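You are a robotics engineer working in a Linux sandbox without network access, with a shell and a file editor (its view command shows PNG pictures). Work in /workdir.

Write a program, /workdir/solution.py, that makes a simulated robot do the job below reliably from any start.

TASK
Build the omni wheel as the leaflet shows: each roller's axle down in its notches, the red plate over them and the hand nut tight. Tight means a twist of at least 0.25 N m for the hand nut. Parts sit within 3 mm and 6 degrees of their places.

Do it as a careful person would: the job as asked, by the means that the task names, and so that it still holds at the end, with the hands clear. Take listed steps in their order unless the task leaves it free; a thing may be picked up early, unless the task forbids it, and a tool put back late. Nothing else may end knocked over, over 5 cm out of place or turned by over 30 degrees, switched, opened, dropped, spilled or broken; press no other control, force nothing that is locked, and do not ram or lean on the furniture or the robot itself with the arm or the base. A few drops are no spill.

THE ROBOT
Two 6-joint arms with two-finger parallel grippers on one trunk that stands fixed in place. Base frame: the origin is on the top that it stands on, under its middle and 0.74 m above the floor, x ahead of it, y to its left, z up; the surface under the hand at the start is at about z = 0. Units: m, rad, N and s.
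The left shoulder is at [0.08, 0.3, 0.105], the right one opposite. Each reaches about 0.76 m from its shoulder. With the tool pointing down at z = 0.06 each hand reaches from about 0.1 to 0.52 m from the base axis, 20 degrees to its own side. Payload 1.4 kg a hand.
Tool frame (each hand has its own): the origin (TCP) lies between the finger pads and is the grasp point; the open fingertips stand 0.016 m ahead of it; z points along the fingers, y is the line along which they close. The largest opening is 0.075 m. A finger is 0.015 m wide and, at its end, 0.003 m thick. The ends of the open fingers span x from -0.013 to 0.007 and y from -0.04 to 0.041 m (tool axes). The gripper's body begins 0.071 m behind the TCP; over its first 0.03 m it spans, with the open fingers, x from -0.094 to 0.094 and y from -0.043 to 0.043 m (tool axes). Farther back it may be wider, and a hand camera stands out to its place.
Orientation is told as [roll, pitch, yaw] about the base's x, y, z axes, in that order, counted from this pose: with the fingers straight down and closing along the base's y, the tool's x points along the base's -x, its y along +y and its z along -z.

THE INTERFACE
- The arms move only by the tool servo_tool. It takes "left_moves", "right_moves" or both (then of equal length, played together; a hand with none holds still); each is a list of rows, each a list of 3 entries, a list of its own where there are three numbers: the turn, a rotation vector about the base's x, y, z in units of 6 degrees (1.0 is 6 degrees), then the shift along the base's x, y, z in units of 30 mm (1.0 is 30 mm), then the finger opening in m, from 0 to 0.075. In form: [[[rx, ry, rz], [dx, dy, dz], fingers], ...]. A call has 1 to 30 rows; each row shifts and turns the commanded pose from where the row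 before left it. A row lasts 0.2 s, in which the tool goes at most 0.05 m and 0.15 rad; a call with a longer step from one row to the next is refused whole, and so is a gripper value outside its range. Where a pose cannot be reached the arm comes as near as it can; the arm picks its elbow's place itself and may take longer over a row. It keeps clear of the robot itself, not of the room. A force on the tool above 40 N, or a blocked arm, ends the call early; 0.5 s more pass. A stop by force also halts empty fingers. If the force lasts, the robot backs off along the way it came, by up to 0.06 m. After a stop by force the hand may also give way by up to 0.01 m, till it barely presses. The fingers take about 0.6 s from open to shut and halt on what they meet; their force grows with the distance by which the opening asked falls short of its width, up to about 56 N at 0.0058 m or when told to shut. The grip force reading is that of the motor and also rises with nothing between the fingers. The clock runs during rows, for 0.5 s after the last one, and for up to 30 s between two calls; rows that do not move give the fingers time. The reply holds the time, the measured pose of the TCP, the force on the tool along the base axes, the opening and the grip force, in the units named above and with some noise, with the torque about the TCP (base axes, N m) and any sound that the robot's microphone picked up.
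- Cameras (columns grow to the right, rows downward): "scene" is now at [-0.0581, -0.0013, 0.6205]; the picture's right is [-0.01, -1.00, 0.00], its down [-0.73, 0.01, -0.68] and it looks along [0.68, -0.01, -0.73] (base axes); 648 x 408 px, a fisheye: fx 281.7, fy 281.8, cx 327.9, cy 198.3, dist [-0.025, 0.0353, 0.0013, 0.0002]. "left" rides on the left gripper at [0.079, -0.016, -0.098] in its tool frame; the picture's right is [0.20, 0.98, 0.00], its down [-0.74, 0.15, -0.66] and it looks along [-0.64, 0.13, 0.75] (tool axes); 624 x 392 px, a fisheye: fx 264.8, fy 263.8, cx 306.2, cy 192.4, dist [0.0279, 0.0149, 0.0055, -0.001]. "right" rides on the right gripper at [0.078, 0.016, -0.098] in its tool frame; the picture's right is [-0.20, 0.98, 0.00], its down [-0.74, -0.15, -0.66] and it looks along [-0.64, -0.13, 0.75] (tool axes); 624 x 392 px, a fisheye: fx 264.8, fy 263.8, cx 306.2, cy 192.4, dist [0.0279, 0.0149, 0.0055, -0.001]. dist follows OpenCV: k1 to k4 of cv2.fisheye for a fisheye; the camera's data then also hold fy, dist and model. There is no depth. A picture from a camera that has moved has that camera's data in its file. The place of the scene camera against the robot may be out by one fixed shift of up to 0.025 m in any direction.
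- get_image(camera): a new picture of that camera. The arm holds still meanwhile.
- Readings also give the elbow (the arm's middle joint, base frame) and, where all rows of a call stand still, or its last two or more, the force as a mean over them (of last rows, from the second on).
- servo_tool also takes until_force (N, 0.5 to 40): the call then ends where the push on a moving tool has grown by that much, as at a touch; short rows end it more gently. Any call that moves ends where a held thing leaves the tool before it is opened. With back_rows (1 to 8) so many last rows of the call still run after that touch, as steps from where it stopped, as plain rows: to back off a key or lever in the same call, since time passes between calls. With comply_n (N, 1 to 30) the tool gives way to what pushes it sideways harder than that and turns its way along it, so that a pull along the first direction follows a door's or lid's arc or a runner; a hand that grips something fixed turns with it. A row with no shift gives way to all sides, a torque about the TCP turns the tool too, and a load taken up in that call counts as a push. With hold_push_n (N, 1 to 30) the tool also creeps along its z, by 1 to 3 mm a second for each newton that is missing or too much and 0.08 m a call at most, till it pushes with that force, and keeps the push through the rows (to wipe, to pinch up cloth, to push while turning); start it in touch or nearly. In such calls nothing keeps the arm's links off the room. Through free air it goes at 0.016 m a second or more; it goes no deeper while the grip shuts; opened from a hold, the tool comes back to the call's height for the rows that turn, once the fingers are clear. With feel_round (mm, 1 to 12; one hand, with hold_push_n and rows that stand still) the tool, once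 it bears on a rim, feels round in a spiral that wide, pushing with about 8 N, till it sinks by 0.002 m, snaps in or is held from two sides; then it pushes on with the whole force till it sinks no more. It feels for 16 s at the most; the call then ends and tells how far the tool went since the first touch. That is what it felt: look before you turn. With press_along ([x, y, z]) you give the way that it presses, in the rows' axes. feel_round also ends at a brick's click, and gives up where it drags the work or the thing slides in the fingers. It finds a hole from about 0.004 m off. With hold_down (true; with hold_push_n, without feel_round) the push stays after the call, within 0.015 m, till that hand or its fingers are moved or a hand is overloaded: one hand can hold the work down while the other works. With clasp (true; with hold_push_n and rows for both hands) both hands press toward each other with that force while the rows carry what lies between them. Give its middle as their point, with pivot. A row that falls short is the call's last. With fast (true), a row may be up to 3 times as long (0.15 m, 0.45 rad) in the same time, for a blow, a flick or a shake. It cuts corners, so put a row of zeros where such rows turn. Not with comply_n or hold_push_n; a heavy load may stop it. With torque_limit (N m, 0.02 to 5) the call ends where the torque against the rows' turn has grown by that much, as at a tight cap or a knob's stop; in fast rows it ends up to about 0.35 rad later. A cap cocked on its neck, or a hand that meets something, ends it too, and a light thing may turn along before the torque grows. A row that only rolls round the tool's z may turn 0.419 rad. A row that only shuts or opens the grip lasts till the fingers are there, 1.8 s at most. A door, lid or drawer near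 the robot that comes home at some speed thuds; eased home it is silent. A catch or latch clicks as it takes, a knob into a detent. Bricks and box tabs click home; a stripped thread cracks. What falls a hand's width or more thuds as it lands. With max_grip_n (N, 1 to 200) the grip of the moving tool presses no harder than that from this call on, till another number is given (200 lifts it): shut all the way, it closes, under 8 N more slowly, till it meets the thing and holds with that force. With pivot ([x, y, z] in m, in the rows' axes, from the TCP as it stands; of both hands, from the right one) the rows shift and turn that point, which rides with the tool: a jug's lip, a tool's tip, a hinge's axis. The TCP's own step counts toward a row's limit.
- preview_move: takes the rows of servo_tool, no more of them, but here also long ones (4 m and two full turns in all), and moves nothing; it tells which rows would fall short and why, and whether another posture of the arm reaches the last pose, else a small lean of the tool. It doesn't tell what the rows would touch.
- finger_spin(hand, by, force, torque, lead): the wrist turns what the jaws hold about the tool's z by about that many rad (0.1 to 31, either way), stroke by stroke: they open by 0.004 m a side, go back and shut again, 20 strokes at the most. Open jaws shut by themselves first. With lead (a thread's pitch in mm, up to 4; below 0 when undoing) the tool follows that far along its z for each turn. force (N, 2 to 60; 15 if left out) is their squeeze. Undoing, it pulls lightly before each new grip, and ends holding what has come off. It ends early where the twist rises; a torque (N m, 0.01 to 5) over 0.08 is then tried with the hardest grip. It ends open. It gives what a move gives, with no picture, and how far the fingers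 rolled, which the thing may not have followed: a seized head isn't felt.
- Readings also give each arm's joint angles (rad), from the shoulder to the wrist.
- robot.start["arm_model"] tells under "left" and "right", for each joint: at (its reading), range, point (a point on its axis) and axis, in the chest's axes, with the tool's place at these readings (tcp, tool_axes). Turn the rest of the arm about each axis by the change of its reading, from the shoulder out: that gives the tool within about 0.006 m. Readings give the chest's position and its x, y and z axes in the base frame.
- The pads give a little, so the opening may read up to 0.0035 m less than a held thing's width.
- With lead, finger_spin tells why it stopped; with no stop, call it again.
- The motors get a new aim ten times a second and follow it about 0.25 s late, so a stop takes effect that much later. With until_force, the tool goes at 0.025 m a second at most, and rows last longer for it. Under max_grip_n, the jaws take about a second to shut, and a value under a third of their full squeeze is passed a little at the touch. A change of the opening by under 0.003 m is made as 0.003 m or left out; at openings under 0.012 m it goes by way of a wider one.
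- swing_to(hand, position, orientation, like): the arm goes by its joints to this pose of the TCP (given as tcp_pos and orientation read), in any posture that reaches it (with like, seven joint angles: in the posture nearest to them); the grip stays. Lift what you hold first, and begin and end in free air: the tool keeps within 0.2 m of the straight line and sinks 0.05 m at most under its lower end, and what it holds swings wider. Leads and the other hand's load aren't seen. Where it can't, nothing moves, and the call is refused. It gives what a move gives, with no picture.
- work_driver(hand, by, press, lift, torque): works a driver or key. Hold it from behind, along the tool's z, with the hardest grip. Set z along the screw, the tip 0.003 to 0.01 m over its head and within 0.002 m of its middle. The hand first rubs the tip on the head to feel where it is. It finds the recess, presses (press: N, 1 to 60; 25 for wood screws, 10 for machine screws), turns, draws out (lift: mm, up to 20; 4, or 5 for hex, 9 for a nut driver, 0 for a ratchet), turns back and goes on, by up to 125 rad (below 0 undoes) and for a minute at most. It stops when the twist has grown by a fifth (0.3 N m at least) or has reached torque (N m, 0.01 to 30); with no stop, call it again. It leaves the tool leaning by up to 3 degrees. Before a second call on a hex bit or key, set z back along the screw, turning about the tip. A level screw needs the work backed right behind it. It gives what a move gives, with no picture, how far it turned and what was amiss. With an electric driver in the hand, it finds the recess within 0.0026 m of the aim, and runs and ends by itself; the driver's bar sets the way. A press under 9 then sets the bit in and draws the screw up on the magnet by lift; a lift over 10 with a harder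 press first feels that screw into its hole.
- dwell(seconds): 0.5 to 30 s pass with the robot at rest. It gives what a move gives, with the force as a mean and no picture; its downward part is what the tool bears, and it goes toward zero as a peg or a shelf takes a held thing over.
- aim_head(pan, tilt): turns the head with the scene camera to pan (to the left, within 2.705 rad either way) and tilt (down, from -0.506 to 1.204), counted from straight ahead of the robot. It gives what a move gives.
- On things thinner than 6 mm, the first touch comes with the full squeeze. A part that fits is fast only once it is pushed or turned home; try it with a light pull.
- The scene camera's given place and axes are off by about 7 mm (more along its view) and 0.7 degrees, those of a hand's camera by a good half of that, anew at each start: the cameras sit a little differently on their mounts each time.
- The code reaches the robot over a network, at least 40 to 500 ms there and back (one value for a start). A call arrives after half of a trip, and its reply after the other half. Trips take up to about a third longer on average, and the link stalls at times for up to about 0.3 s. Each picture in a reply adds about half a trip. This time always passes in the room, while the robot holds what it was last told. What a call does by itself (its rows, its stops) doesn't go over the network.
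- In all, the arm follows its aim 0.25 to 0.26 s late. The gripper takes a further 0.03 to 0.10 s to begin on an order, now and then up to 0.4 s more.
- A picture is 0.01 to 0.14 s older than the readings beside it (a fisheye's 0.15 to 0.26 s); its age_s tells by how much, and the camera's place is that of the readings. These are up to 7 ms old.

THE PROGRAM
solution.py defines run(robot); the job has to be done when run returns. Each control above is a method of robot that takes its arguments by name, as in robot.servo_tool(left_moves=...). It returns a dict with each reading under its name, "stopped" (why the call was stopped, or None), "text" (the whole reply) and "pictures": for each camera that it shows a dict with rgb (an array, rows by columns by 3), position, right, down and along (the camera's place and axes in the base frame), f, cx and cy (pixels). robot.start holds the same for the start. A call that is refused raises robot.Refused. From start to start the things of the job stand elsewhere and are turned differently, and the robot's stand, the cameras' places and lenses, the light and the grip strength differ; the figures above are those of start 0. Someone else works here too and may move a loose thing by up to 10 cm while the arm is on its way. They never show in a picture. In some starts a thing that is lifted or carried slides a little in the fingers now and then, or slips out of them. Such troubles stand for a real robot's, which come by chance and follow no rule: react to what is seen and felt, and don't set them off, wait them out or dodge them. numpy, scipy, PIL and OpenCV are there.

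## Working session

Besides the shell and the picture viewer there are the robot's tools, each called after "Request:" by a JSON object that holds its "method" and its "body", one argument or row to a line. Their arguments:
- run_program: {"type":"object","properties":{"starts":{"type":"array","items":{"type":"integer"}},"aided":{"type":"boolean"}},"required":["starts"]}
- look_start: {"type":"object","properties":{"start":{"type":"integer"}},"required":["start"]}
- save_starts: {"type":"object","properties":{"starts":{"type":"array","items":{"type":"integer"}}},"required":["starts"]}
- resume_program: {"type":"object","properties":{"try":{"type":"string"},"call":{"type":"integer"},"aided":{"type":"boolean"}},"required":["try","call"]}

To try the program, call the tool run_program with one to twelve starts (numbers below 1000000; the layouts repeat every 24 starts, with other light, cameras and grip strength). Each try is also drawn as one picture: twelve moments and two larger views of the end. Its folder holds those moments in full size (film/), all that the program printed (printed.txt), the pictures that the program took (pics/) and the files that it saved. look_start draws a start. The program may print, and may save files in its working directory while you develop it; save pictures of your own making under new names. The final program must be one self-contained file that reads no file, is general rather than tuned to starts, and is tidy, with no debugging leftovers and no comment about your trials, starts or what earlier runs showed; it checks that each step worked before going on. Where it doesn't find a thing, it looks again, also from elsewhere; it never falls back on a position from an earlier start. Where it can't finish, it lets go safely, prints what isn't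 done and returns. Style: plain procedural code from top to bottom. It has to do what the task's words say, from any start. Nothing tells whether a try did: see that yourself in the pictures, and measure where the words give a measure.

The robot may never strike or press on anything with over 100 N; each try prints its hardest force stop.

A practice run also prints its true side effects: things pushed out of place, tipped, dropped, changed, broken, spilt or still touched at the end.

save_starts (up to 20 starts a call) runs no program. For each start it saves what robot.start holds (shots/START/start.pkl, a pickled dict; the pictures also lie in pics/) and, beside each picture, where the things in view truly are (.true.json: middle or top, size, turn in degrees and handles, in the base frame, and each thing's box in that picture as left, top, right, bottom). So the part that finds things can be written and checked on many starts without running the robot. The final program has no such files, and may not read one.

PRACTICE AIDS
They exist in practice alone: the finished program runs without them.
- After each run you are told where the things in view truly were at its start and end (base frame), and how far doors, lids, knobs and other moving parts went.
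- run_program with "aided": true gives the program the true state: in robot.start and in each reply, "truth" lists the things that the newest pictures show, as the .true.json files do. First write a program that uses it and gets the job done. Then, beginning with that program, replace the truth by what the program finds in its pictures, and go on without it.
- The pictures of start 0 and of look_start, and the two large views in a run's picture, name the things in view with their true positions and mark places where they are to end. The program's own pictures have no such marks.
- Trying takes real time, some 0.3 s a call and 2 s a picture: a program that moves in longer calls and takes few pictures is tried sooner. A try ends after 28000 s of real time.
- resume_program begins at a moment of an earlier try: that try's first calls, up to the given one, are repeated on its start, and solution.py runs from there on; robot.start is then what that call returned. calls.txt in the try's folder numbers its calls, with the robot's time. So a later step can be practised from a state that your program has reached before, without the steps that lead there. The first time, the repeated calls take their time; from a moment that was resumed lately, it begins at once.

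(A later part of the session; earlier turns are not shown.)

View /workdir/dev/m.png

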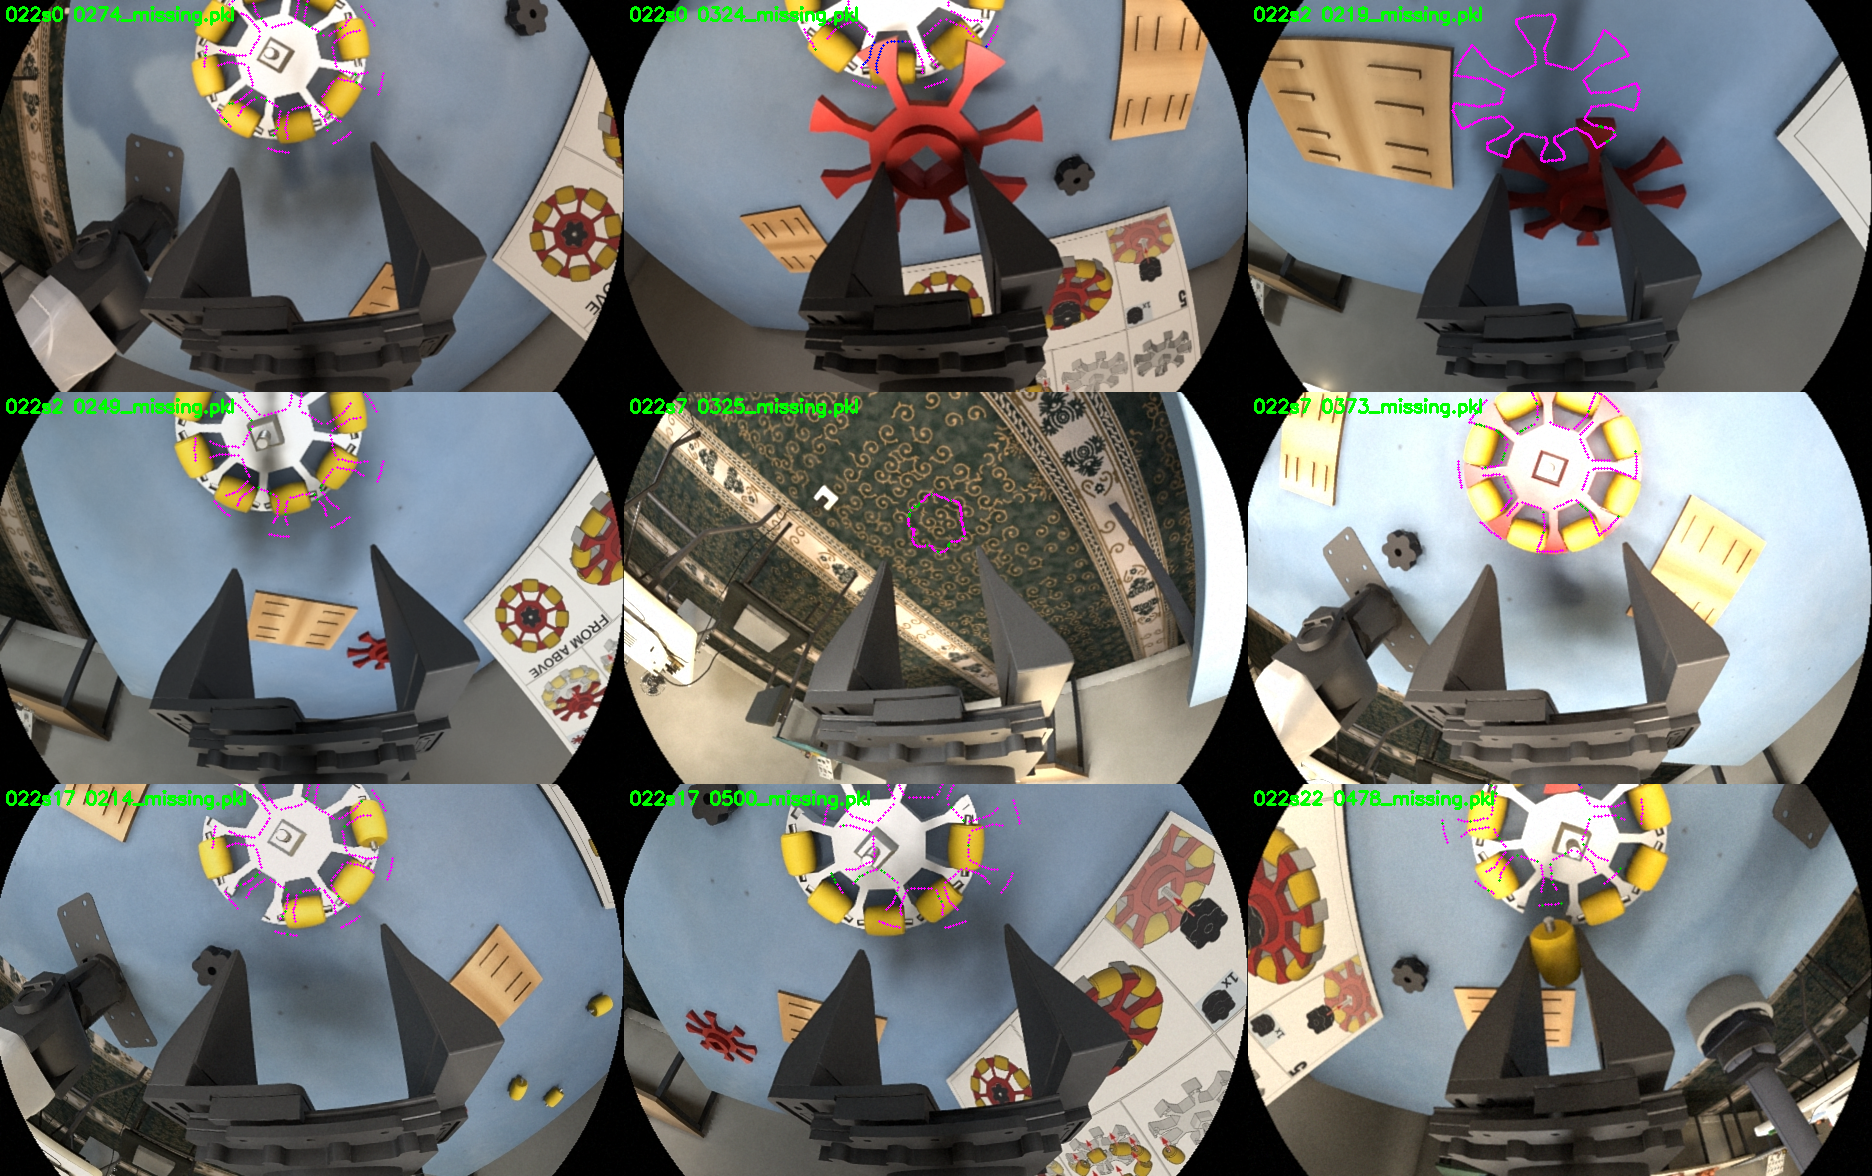

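```bash
cd /workdir; wc -l src/*; cat src/a_geometry.py src/b_vision.py
```

```text
  257 src/a_geometry.py
  291 src/b_vision.py
  219 src/c_motion.py
  251 src/d_look.py
  476 src/e_job.py
   62 src/z_dev.py
 1556 total
"""Builds the omni wheel: eight rollers into the hub, the red plate over them, the hand nut tight.

The head camera tells roughly where things lie. The hand cameras measure them by fitting their
outlines, and each such measurement also corrects the arm's joint readings. Poses are 4 x 4
matrices in the base frame unless a name says otherwise; units are m, rad and N.
"""
import cv2
import numpy as np
from numpy.linalg import inv, norm
from scipy.ndimage import map_coordinates
from scipy.sparse.csgraph import dijkstra
from scipy.spatial.transform import Rotation

MM = 0.001
DEG = np.pi / 180
X, Y, Z = np.eye(3)

# The parts; "wheel" is the hub with the plate on it. A roller's frame is at its middle, with x along
# the axle; the others' frames are at their foot.
ROLLER_RADIUS = 12 * MM
WHEEL_RADIUS = 66 * MM
HUB_TOP = 16.3 * MM
POST_TOP = 31.5 * MM
STUD_TOP = 52 * MM
SEAT_RADIUS = 57.9 * MM
SEAT_HEIGHT = 13.6 * MM
PLATE_TOP = 7.3 * MM
BOSS_TOP = 18 * MM
NUT_TOP = 18 * MM
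NUT_SEAT = HUB_TOP + BOSS_TOP
TWIST_NEEDED = 0.25
TWIST_AIMED = 0.36
LEAFLET = np.array([0.21, 0.147, 0.262])  # half its width, how far it leans back, its height
REST_HEIGHT = {"roller": ROLLER_RADIUS, "hub": 0, "wheel": 0, "plate": 0, "nut": 0}
SEEN_HEIGHT = {"roller": ROLLER_RADIUS, "hub": HUB_TOP, "wheel": HUB_TOP + PLATE_TOP, "plate": PLATE_TOP / 2,
               "nut": NUT_TOP / 2}
RADIUS = {"roller": 22 * MM, "hub": WHEEL_RADIUS, "wheel": WHEEL_RADIUS, "plate": WHEEL_RADIUS, "nut": 20 * MM}
GRIP_WIDTH = {"roller": 24 * MM, "hub": 8 * MM, "wheel": 8 * MM, "plate": 41 * MM, "nut": 36 * MM}
SYMMETRY = {"roller": 180 * DEG, "hub": 45 * DEG, "wheel": 45 * DEG, "plate": 45 * DEG, "nut": 60 * DEG}
SPOKED = ("hub", "wheel", "plate")
STUDDED = ("hub", "wheel")

# The arms. Joints: base, shoulder, elbow, wrist pitch, wrist swing, roll.
DOWN = np.diag([-1.0, 1, -1])
WRIST_TO_TOOL = np.array([0.044, 0, 0.1663])
JOINT_LOW = np.array([-2.5, -1.45, -1.23, -3.0, -1.45, -2.04])
JOINT_HIGH = np.array([2.5, 2.0, 1.42, -0.05, 1.45, 2.04])
JOINT_LEVERS = np.array([0.45, 0.45, 0.35, 0.25, 0.18, 0.1])
WHOLE_TABLE = (np.array([0.35, -0.05]), 0.75)  # middle and half width of the square that the arms can reach
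WIDE_OPEN = 0.075
NUT_OPENING = 0.054
HOVER = 0.05


# ---------------------------------------------------------------- poses and kinematics

def turn(axis, angle):
    """Rotation matrix, or one for each of several angles."""
    return Rotation.from_rotvec(np.multiply.outer(angle, axis)).as_matrix()


def pose(rotation=np.eye(3), at=(0, 0, 0)):
    """Pose matrix, or one for each of several rotations or places."""
    result = np.zeros(np.broadcast_shapes(np.shape(rotation)[:-2], np.shape(at)[:-1]) + (4, 4))
    result[..., :3, :3], result[..., :3, 3], result[..., 3, 3] = rotation, at, 1
    return result


def from_vector(vector):
    return pose(Rotation.from_rotvec(vector[3:]).as_matrix(), vector[:3])


def to_vector(frame):
    return np.r_[frame[:3, 3], Rotation.from_matrix(frame[:3, :3]).as_rotvec()]


def apply(frame, points):
    """Where points lie that are given in a frame, or in each of several frames."""
    origin = frame[:3, 3] if frame.ndim == 2 else frame[:, None, :3, 3]
    return np.asarray(points) @ np.swapaxes(frame[..., :3, :3], -1, -2) + origin


def raised(frame, height):
    return pose(at=height * Z) @ frame


def heading(frame):
    return np.arctan2(frame[1, 0], frame[0, 0])


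def wrap(angle, period):
    return (angle + period / 2) % period - period / 2


def unit(vectors):
    return vectors / (norm(vectors, axis=-1, keepdims=True) + 1e-12)


def difference(start, end):
    """The shift and the turn, along the base axes, that lead from one pose to another."""
    return end[:3, 3] - start[:3, 3], to_vector(end @ inv(start))[3:]


def between(start, end, share):
    shift, spin = difference(start, end)
    return pose(turn(spin, share) @ start[:3, :3], start[:3, 3] + share * shift)


def combinations(*values):
    """Every combination of the given values, as one flat array for each."""
    return [grid.ravel() for grid in np.meshgrid(*values, indexing="ij")]


def link_frames(arm, joints):
    """The frames of upper arm, forearm, wrist and tool."""
    base, shoulder, elbow, pitch, swing, roll = np.transpose(joints)
    upper = pose(turn(Z, base), arm["base"]) @ pose(turn(Y, shoulder), (0.02, 0, 0.105))
    fore = upper @ pose(turn(Y, elbow), (0, 0, 0.264))
    wrist = fore @ pose(turn(Y, pitch), (0.245, 0, 0.06))
    hand = wrist @ pose(turn(X, swing) @ turn(Z, roll) @ DOWN, (0, 0, -0.074))
    return upper, fore, wrist, hand @ pose(at=WRIST_TO_TOOL)


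def joints_for(arm, tool):
    """The joint angles for one or several tool poses; out of reach, those of the stretched arm."""
    x, y, z = np.transpose(tool[..., :3, 3] - tool[..., :3, :3] @ WRIST_TO_TOOL - arm["base"])
    base = np.arctan2(y, x)
    rest = turn(Z, -base) @ tool[..., :3, :3] @ DOWN
    lean = np.arctan2(rest[..., 0, 2], rest[..., 2, 2])
    swing = -np.arcsin(np.clip(rest[..., 1, 2], -1, 1))
    roll = np.arctan2(rest[..., 1, 0], rest[..., 1, 1])
    ahead, up = np.hypot(x, y) - 0.02 + 0.074 * np.sin(lean), z - 0.105 + 0.074 * np.cos(lean)
    upper, fore = 0.264, np.hypot(0.245, 0.06)
    span = np.clip(np.hypot(ahead, up), 0.02, upper + fore - 1e-6)
    shoulder = np.arctan2(ahead, up) - np.arccos((upper**2 + span**2 - fore**2) / (2 * upper * span))
    elbow = np.arccos((span**2 - upper**2 - fore**2) / (2 * upper * fore)) - np.arctan2(0.245, 0.06)
    return np.stack([base, shoulder, elbow, lean - shoulder - elbow, swing, roll], axis=-1)


# ---------------------------------------------------------------- shapes and their outlines
# A solid is a list of convex point clouds. An outline is a pair of arrays, points and tangents,
# that runs anticlockwise round the thing as the camera sees it.

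def prism(corners, low, high):
    return np.vstack([np.c_[corners, np.full(len(corners), z)] for z in (low, high)])


def circle(radius, centre=(0, 0)):
    angles = np.arange(48) * 7.5 * DEG
    return radius * np.c_[np.cos(angles), np.sin(angles)] + centre


def spoke_corners():
    """The corners of each of the eight spokes, from its root round its end and back to its root."""
    side = np.array([[31.0, 9.35, 0], [44.85, 15.45, 0], [64.2, 15.45, 0]]) * MM
    other_side = (side * (1, -1, 1))[::-1] @ turn(Z, 45 * DEG).T
    spoke = np.vstack([side, turn(Z, 22.5 * DEG) @ X * WHEEL_RADIUS, other_side])
    return [spoke @ turn(Z, k * 45 * DEG).T for k in range(8)]


def solid(kind):
    if kind == "roller":
        profile = [(x, 11.8 - 1.33 * (x / 13.45) ** 2) for x in np.linspace(-13.45, 13.45, 11)]
        profile += [(-14.93, 8.74), (14.93, 8.74)]
        return [np.vstack([np.c_[np.full(48, x), circle(radius)] for x, radius in profile]) * MM]
    if kind == "nut":
        lobes = [prism(circle(6 * MM, centre), 4.5 * MM, NUT_TOP) for centre in circle(14 * MM)[::8]]
        return lobes + [prism(circle(15 * MM), 0, NUT_TOP), prism(circle(16 * MM), 0, 4.5 * MM)]
    spokes = np.array(spoke_corners())[..., :2]
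    faces = [*spokes[:, [0, 1, 5, 6]], *spokes[:, 1:6], np.vstack(spokes[:, [0, 6]])]
    if kind == "hub":
        return [prism(face, 0, HUB_TOP) for face in faces]
    plate = [prism(face, 0, PLATE_TOP) for face in faces] + [prism(circle(20.5 * MM), 0, BOSS_TOP)]
    return [piece + (kind == "wheel") * HUB_TOP * Z for piece in plate]


def along_lines(lines, spacing):
    """The outline that follows some lines, each given by its corners."""
    points, tangents = [], []
    for corners in lines:
        corners = np.asarray(corners, float)
        steps = np.diff(corners, axis=0)
        way = np.r_[0, np.cumsum(norm(steps, axis=1))]
        stops = np.linspace(0, way[-1], max(3, round(way[-1] / spacing)))[1:-1]
        points.append(np.stack([np.interp(stops, way, column) for column in corners.T], axis=1))
        tangents.append(unit(steps)[np.searchsorted(way, stops) - 1])
    return np.vstack(points), np.vstack(tangents)


def silhouette(pieces, eye):
    """The outline of a solid as seen from a point in its own frame."""
    back = unit(eye)
    right = unit(np.cross(np.eye(3)[np.argmin(abs(back))], back))
    axes = np.array([right, np.cross(back, right), back])

    def flatten(points):
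        local = (points - eye) @ axes.T
        return (400 - 4000 * norm(eye) * local[:, :2] / local[:, 2:]).astype(np.float32)

    cover, lines = np.zeros((800, 800), np.uint8), []
    for piece in pieces:
        rim = piece[cv2.convexHull(flatten(piece), returnPoints=False)[:, 0]]
        cv2.fillConvexPoly(cover, np.int32(flatten(rim).round()), 1)
        lines.append(np.vstack([rim, rim[:1]]))
    points, tangents = along_lines(lines, 1.2 * MM)
    outside = points + 0.7 * MM * unit(np.cross(tangents, eye - points))
    free = sample(cover, flatten(outside)) < 0.5
    return points[free], tangents[free]


def outline_of(kind):
    """A function that gives a part's outline for a place of the eye. Of hub and wheel it is that of the top."""
    pieces, lines = solid(kind), []
    if kind not in STUDDED:
        return lambda eye: silhouette(pieces, eye)
    for a, b, c, tip, d, e, f in np.array(spoke_corners()) + SEEN_HEIGHT[kind] * Z:
        past_notches = [(a, b, (b + c) / 2), (c, tip, d), ((d + e) / 2, e, f)]
        lines += (past_notches if kind == "hub" else [(a, b, c, tip, d, e, f)]) + [(f, turn(Z, 45 * DEG) @ a)]
    points, tangents = along_lines(lines, 2 * MM)

    def facing_away(eye):
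        rays = (eye - points) / (eye[2] - SEEN_HEIGHT[kind])
        past_nut = np.min([norm((points + rise * rays)[:, :2], axis=1) for rise in (0.012, 0.025, 0.038)], axis=0)
        clear = (np.cross(rays, tangents)[:, 2] < 0.05) & (past_nut > 21 * MM)
        return points[clear], tangents[clear]

    return facing_away if kind == "wheel" else lambda eye: (points, tangents)


def seated_outline(eye):
    """A roller's outline without what the spokes beside its seat hide."""
    points, tangents = silhouette(solid("roller"), eye)
    below = np.maximum(HUB_TOP - SEAT_HEIGHT - points[:, 2], 0)
    clear = abs(points[:, 0] + below * eye[0] / eye[2]) < 15.3 * MM
    return points[clear], tangents[clear]


def finger_outline(opening):
    """The edges of the parted fingers that a hand camera sees against the table, in the tool frame."""
    finger = np.array([[5, 22.5, -45], [5, 7.9, -10.5], [5, 3.6, 13], [5, 2.4, 16], [5, 0, 16],
                       [-6.5, -0.1, 13], [-18.9, 0.15, 0], [-34.2, 1.3, -16]]) * MM + opening / 2 * Y
    lines = [finger[:3], finger[3:5], finger[3:5], finger[5:]]
    return along_lines(lines + [line[::-1] * (1, -1, 1) for line in lines], 2.5 * MM)


def finger_solid(opening):
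    sections = []
    for back, thickness, z in [(-6, 3, 16), (-19, 6, 0), (-30, 8, -10.5), (-47, 15, -28), (-57, 23, -45), (-57, 30, -71)]:
        sections.append(np.c_[(*combinations([back, 5], [0, thickness]), np.full(4, z))] * MM + opening / 2 * Y)
    return [np.vstack(pair) * (1, side, 1) for pair in zip(sections, sections[1:]) for side in (1, -1)]


def seat_of(index):
    """The pose of a seated roller in the hub's frame."""
    return pose(turn(Z, index * 45 * DEG)) @ pose(turn(Z, 90 * DEG), (SEAT_RADIUS, 0, SEAT_HEIGHT))


# ---------------------------------------------------------------- pictures

def stated_camera(picture):
    axes = np.transpose([picture["right"], picture["down"], picture["along"]])
    return pose(Rotation.from_matrix(axes).as_matrix(), picture["position"])


def prepare(picture, camera, close=False):
    """Adds colour masks to a picture, and for each kind of part a layer in which it is bright."""
    rgb = picture["rgb"].astype(np.float32)
    red, green, blue = cv2.split(rgb)
    low, high = np.minimum(np.minimum(red, green), blue), np.maximum(np.maximum(red, green), blue)
    view = dict(picture, camera=camera, close=close, warm=red - blue, hub=(low + red) / 2, nut=low - 1.5 * high,
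                roller=green - blue - np.maximum(red - green, 0), plate=red - 1.25 * green + 0.25 * blue)
    view["wheel"] = view["plate"]
    red, green, blue = cv2.split(cv2.GaussianBlur(rgb, (0, 0), 0.7))
    view["bright"] = high = np.maximum(np.maximum(red, green), blue)
    view["yellow"] = (2 * green - blue - high > 0.22 * high + 4) & (red > 0.95 * green)
    view["red"] = (red - green > 0.3 * high + 4) & (green - blue < 0.18 * high)
    blueness = (blue - red) / (high + 10)
    view["blue"] = blueness > 0.6 * np.percentile(blueness, 97)
    view["table"] = view["blue"] | (blue > 245) & (blue > red - 2)
    view["hidden"] = np.zeros(high.shape, bool)
    return view


def project(view, points):
    """The pixels at which a fisheye picture shows some points."""
    x, y, z = np.moveaxis(apply(inv(view["camera"]), points), -1, 0)
    off_axis = np.hypot(x, y) + 1e-12
    angle = np.arctan2(off_axis, z)
    scale = angle * np.polyval([*view["dist"][::-1], 1], np.minimum(angle, 1.7) ** 2) / off_axis
    return np.stack([view["cx"] + view["f"] * scale * x, view["cy"] + view["fy"] * scale * y], axis=-1)


def on_plane(view, pixels, height):
    """The points at a given height that some pixels show."""
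    flat = (np.asarray(pixels) - (view["cx"], view["cy"])) / (view["f"], view["fy"])
    angles = np.linspace(0, 1.7, 400)
    radii = angles * np.polyval([*view["dist"][::-1], 1], angles**2)
    angle = np.interp(norm(flat, axis=-1, keepdims=True), radii, angles)
    rays = np.concatenate([unit(flat) * np.sin(angle), np.cos(angle)], axis=-1) @ view["camera"][:3, :3].T
    eye = view["camera"][:3, 3]
    return eye + rays * (height - eye[2]) / np.minimum(rays[..., 2:], -1e-3)


def sample(layer, pixels, outside=0.0):
    places = np.reshape(pixels, (-1, 2)).T[::-1]
    return map_coordinates(layer, places, float, order=1, cval=outside).reshape(np.shape(pixels)[:-1])


def blurred(layer, pixels):
    return cv2.GaussianBlur(np.float32(layer), (0, 0), pixels)


def disc(radius):
    return cv2.getStructuringElement(cv2.MORPH_ELLIPSE, (2 * radius + 1, 2 * radius + 1))


def grown(mask, pixels):
    return cv2.dilate(np.uint8(mask), disc(pixels)) > 0


def mask_of(view, frame, pieces):
    """The pixels that a solid covers."""
    mask = np.zeros(view["hidden"].shape, np.uint8)
    for piece in pieces:
        cv2.fillConvexPoly(mask, cv2.convexHull(np.int32(project(view, apply(frame, piece)).round())), 1)
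    return mask > 0


def in_picture(view, frame, points, tangents):
    """An outline's pixels and its outward normals there."""
    pixels = project(view, apply(frame, points))
    ahead = unit(project(view, apply(frame, points + 1e-4 * tangents)) - pixels)
    return pixels, np.c_[-ahead[:, 1], ahead[:, 0]]


def find_edges(layer, pixels, normals, reach):
    """How far along each normal a layer falls, or a picture's colour changes, most steeply; and by how much."""
    offsets = np.arange(-reach - 1, reach + 1.01, 0.25)
    places = pixels[:, None] + offsets[:, None] * normals[:, None]
    profiles = np.dstack([sample(channel, places, np.nan) for channel in cv2.split(layer)])
    falls, offsets = np.nan_to_num(profiles[:, :-4] - profiles[:, 4:]), offsets[2:-2]
    falls = norm(falls, axis=-1) if layer.ndim == 3 else falls[..., 0]
    best = np.argmax(falls * np.exp(-0.5 * (offsets / reach) ** 2), axis=1)
    steepest = falls[np.arange(len(best)), best]
    weights = np.maximum(falls - 0.5 * steepest[:, None], 0) * (abs(offsets - offsets[best, None]) < 1.6)
    return weights @ offsets / (weights.sum(axis=1) + 1e-9), steepest


def fit_outline(view, layer, outline, guess, spread, reaches=(5, 3, 2, 1.5, 1.5), ignore=False):
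    """Moves a pose, by about the spread along and about its own axes, till its outline lies on edges.

    Gives the pose, its covariance, the share of the outline in sight, and how much of that fits.
    """
    frame, prior = guess, np.diag(1 / np.square(spread))
    for reach in reaches:
        points, tangents = outline(apply(inv(frame), view["camera"][:3, 3]))
        pixels, normals = in_picture(view, frame, points, tangents)
        offsets, falls = find_edges(view[layer], pixels, normals, reach)
        in_sight = sample(view["hidden"] | ignore, pixels, 1) == 0
        usable = in_sight * np.clip(falls / 4 - 0.5, 0, 1)
        slopes = np.stack([np.sum((project(view, apply(frame, points + 1e-5 * axis)) - pixels) * normals, axis=1)
                           for axis in (X, Y, Z)], axis=1) / 1e-5
        slopes = np.c_[slopes, np.cross(points, slopes)]
        moved, step = to_vector(inv(guess) @ frame), np.zeros(6)
        for tolerance in reach / np.array([1, 2, 3, 4, 4]):
            weighted = slopes.T * usable / (1 + ((offsets - slopes @ step) / tolerance) ** 2) / tolerance**2
            covariance = inv(weighted @ slopes + prior)
            step = covariance @ (weighted @ offsets - prior @ moved)
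        frame = frame @ from_vector(step)
    fitting = (usable > 0.3) & (abs(offsets - slopes @ step) < 0.7)
    return {"pose": frame, "covariance": covariance, "seen": in_sight.mean(),
            "fit": fitting.sum() / max(in_sight.sum(), 20)}


# ---------------------------------------------------------------- finding parts in a picture

def has_colour(view, kind, frame):
    inside = mask_of(view, frame, solid(kind)) & ~view["hidden"]
    if inside.sum() < 12:
        return False
    if kind == "nut":
        around = np.median(view["bright"][grown(inside, 5) & ~inside & ~view["hidden"]])
        dark_grey = (view["bright"] < 0.85 * around) & (abs(view["warm"]) < 0.35 * view["bright"] + 5)
        return dark_grey[inside].mean() > 0.5
    if kind == "roller":
        return view["yellow"][inside].mean() > 0.15
    return (view["red"][inside].mean() > 0.4) == (kind != "hub")


def measure(view, kind, guess, reaches=(5, 3, 2, 1.5, 1.5)):
    """Fits a part that rests near a guessed pose. The head camera is too far to tell height and tilt."""
    height, tilt = (8 * MM, 4 * DEG) if view["close"] else (1 * MM, 0.3 * DEG)
    in_front = grown(view["yellow"] | view["red"], 2) if kind == "hub" else False
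    spread = [20 * MM, 20 * MM, height, tilt, tilt, 20 * DEG]
    thing = fit_outline(view, kind, outline_of(kind), guess, spread, reaches, in_front)
    if view["close"] and kind not in SPOKED:  # in shadow, their own colour fades before their edge
        sharper = fit_outline(view, "rgb", outline_of(kind), thing["pose"], spread, (2.5, 2, 2))
        thing = dict(sharper, fit=min(sharper["fit"], thing["fit"] + 0.15))
    if kind == "nut" and not view["close"]:  # from afar, many a dark corner looks like the nut
        thing["fit"] *= 0.3 + 0.45 * thing["seen"]
    return dict(thing, kind=kind, fit=thing["fit"] * has_colour(view, kind, thing["pose"]))


def believable(thing):
    return thing["fit"] > 0.62 and thing["seen"] > (0.15 if thing["kind"] == "hub" else 0.3)


def apart(thing, other):
    return norm(thing["pose"][:2, 3] - other["pose"][:2, 3])


def table_grid(middle, half, step, height=0.0):
    offsets = np.arange(-half, half + step / 2, step)
    x, y = np.meshgrid(middle[0] + offsets, middle[1] + offsets, indexing="ij")
    return np.dstack([x, y, np.full_like(x, height)])


def likely_places(view, kind, middle, half):
    """Places near the middle that show eight spokes, or a blob of a small part's size; best first."""
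    grid = table_grid(middle, half + RADIUS[kind], 2 * MM, SEEN_HEIGHT[kind])
    pixels = project(view, grid)
    known = sample(view["hidden"], pixels, 1) == 0
    plan = sample(view[kind], pixels)
    if kind in SPOKED:
        x, y, _ = np.moveaxis(table_grid((0, 0), WHEEL_RADIUS, 2 * MM), -1, 0)
        pattern = np.exp(8j * np.arctan2(y, x)) * (abs(np.hypot(x, y) - 50 * MM) < 16 * MM)
        signs = np.tanh((plan - blurred(plan * known, 6) / (blurred(known, 6) + 1e-4)) / 15) * known
        match = np.hypot(cv2.filter2D(signs, -1, pattern.real), cv2.filter2D(signs, -1, pattern.imag))
        strength = match / abs(pattern).sum() / 0.09
    else:
        strength = blurred(cv2.morphologyEx(blurred(plan, 2), cv2.MORPH_TOPHAT, disc(15)) * known, 4) / 10
    peaks = (strength > 1) & (strength == cv2.dilate(strength, np.ones((11, 11))))
    return grid[peaks][np.argsort(-strength[peaks])][:3 if kind in SPOKED else 16]


def find_parts(view, kind, middle, half):
    """What may be parts of a kind within a square of the table, the best fitting first."""
    outline, found = outline_of(kind), []
    downhill = -np.dstack(np.gradient(blurred(view[kind], 1.2 if view["close"] else 0.6))[::-1])
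    downhill /= norm(downhill, axis=-1, keepdims=True) + 4
    shifts = table_grid((0, 0), (18 if view["close"] and kind != "roller" else 6) * MM, 1.5 * MM).reshape(-1, 3)
    for x, y, _ in likely_places(view, kind, middle, half):
        guesses = []
        for guess in pose(turn(Z, np.arange(12) / 12 * SYMMETRY[kind]), (x, y, REST_HEIGHT[kind])):
            pixels, normals = in_picture(view, guess, *outline(apply(inv(guess), view["camera"][:3, 3])))
            moves = project(view, guess[:3, 3] + shifts) - project(view, guess[:3, 3])
            slopes = cv2.remap(downhill, np.float32(pixels + moves[:, None]), None, cv2.INTER_LINEAR)
            contrasts = np.sum(slopes * normals, axis=-1).mean(axis=1)
            guesses.append((contrasts.max(), pose(at=shifts[contrasts.argmax()]) @ guess))
        guess = max(guesses, key=lambda scored: scored[0])[1]
        reaches = (7, 5, 3, 2, 1.5, 1.5) if view["close"] else (2, 1.5, 1.5)
        thing = measure(view, kind, guess, reaches)
        if thing["fit"] > 0.4:
            found.append(thing)
    found.sort(key=lambda thing: -thing["fit"])
    return [thing for k, thing in enumerate(found) if all(apart(thing, other) > 18 * MM for other in found[:k])]


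def square_turn(view, thing):
    """The turn, 0 or 45 degrees, that lays a hub's or plate's x axis square to its post or hole."""
    squares = [(10 * MM, HUB_TOP), (7.5 * MM, POST_TOP)] if thing["kind"] == "hub" else [(10.1 * MM, BOSS_TOP)]
    corners = np.array([[1, 1], [-1, 1], [-1, -1], [1, -1], [1, 1]])
    edges = along_lines([np.c_[half * corners, np.full(5, height)] for half, height in squares], 1 * MM)
    contrasts = []
    for angle in (0, 45 * DEG):
        pixels, normals = in_picture(view, thing["pose"] @ pose(turn(Z, angle)), *edges)
        layer = view[thing["kind"]]
        contrasts.append(np.sqrt(abs(sample(layer, pixels + normals) - sample(layer, pixels - normals))).mean())
    print("square", thing["kind"], np.round(contrasts, 2))  #DBG
    return 45 * DEG * np.argmax(contrasts)


# ---------------------------------------------------------------- the room, from the head camera

def true_head_camera(view, bases):
    """The head camera's pose, corrected by the edges of the plates that the arms stand on."""
    eye = view["camera"][:3, 3]
    edge = np.array([[36, 45, 0], [36, 100, 0], [-36, 100, 0], [-36, 45, 0]]) * MM
    lines = [base - eye - np.sign(base[1]) * edge[k:k + 2] for base in bases for k in range(3)]
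    edges = along_lines(lines, 5 * MM)
    found = fit_outline(view, "warm", lambda _: edges, pose(at=eye), [20 * MM] * 3 + [0.4 * DEG] * 3,
                        (14, 10, 6, 3, 2, 1.5))
    return pose(at=eye) @ inv(found["pose"]) @ view["camera"] if found["fit"] > 0.5 else view["camera"]


def leaflet_points(across, up):
    """Points on the leaflet's printed side; across runs from -1 to 1 and up from 0 to 1."""
    return np.stack(np.broadcast_arrays(across, up, up), axis=-1) * LEAFLET + 2 * MM * Z


def find_leaflet(view):
    """The pose of the leaflet's lower edge. It is a white, printed board that leans back on the blue table."""
    x, y, yaw = combinations(np.arange(0.15, 0.8, 0.02), np.arange(-0.55, 0.56, 0.02), np.arange(-170, -9, 5) * DEG)
    guesses = pose(turn(Z, yaw), np.c_[x, y, 0 * x])
    paper = view["hub"] + 2 * np.minimum(view["warm"], 0)
    view["paper"] = cv2.morphologyEx(paper, cv2.MORPH_CLOSE, np.ones((3, 3), np.uint8))
    paper, ink, table = blurred(view["paper"], 1.5) / 100, blurred(view["yellow"] | view["red"], 5), view["blue"]
    across, up = np.linspace(-0.9, 0.9, 6), np.linspace(0.1, 0.9, 4)

    def rim(side, foot):
        return np.vstack([leaflet_points(across, foot), leaflet_points(across, 1 - foot),
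                          leaflet_points(side, up), leaflet_points(-side, up)])

    def at(layer, points):
        return sample(layer, project(view, apply(guesses, points)))

    score = 4 * at(ink, leaflet_points(*combinations([-0.6, -0.1, 0.3, 0.7], [0.25, 0.7]))).mean(axis=1)
    score += (at(table, leaflet_points(across, -0.08)) - at(table, leaflet_points(across, 0.08))).mean(axis=1)
    likely = np.argsort(-score)[:6000]
    guesses = guesses[likely]
    score = score[likely] + 3 * np.tanh(at(paper, rim(0.94, 0.04)) - at(paper, rim(1.1, -0.07))).mean(axis=1)
    edges = along_lines([leaflet_points([-1, 1, 1, -1, -1], [0, 0, 1, 1, 0])], 10 * MM)
    spread = [30 * MM, 30 * MM, 3 * MM, 0.4 * DEG, 0.4 * DEG, 10 * DEG]
    fits = [fit_outline(view, "paper", lambda _: edges, guess, spread, (8, 5, 3, 2, 2))
            for guess in guesses[np.argsort(-score)[:6]]]
    found = max(fits, key=lambda fit: fit["fit"])
    if found["fit"] < 0.6:
        return None
    return pose(turn(Z, heading(found["pose"])), found["pose"][:3, 3] * (1, 1, 0))


def leaflet_mask(view, leaflet):
    front = along_lines([leaflet_points([-1, 1, 1, -1, -1], [0, 0, 1, 1, 0])], 10 * MM)[0]
    mask = np.zeros(view["hidden"].shape, np.uint8)
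    cv2.fillPoly(mask, [np.int32(project(view, apply(leaflet, front)))], 1)
    return mask > 0


def find_table(view, leaflet):
    """The table's edges as outward normals and distances; the first is the one along the wall."""
    grid = table_grid((0.4, 0), 1.1, 5 * MM)
    pixels = project(view, grid)
    outward = -np.dstack(np.gradient(blurred(sample(view["table"], pixels), 2)))
    on_edge = (norm(outward, axis=-1) > 0.03) & ~grown(sample(view["hidden"], pixels, 1) > 0, 3)
    inside = grid[~grown(sample(view["blue"], pixels) < 0.5, 3)]

    def edge(normal):
        steps = np.percentile(inside @ normal, 98) + np.arange(0, 0.4, 0.01)
        votes = np.histogram(grid[on_edge] @ normal, steps, weights=outward[on_edge] @ normal[:2])[0]
        return votes.max(), steps[votes.argmax()] + 5 * MM

    rectangles = [turn(Z, heading(leaflet) + (angle + np.arange(4) * 90) * DEG) @ X for angle in range(50, 131)]
    normals = max(rectangles, key=lambda rectangle: sum(edge(normal)[0] for normal in rectangle))
    support, distances = np.transpose([edge(normal) for normal in normals])
    print("table", np.round(support), np.round(distances, 2), np.round(normals[0], 2))  #DBG
    return normals, np.where(support > 8, distances, [normals[0] @ leaflet[:3, 3] + 0.25, 1.5, 1.5, 1.5])
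```

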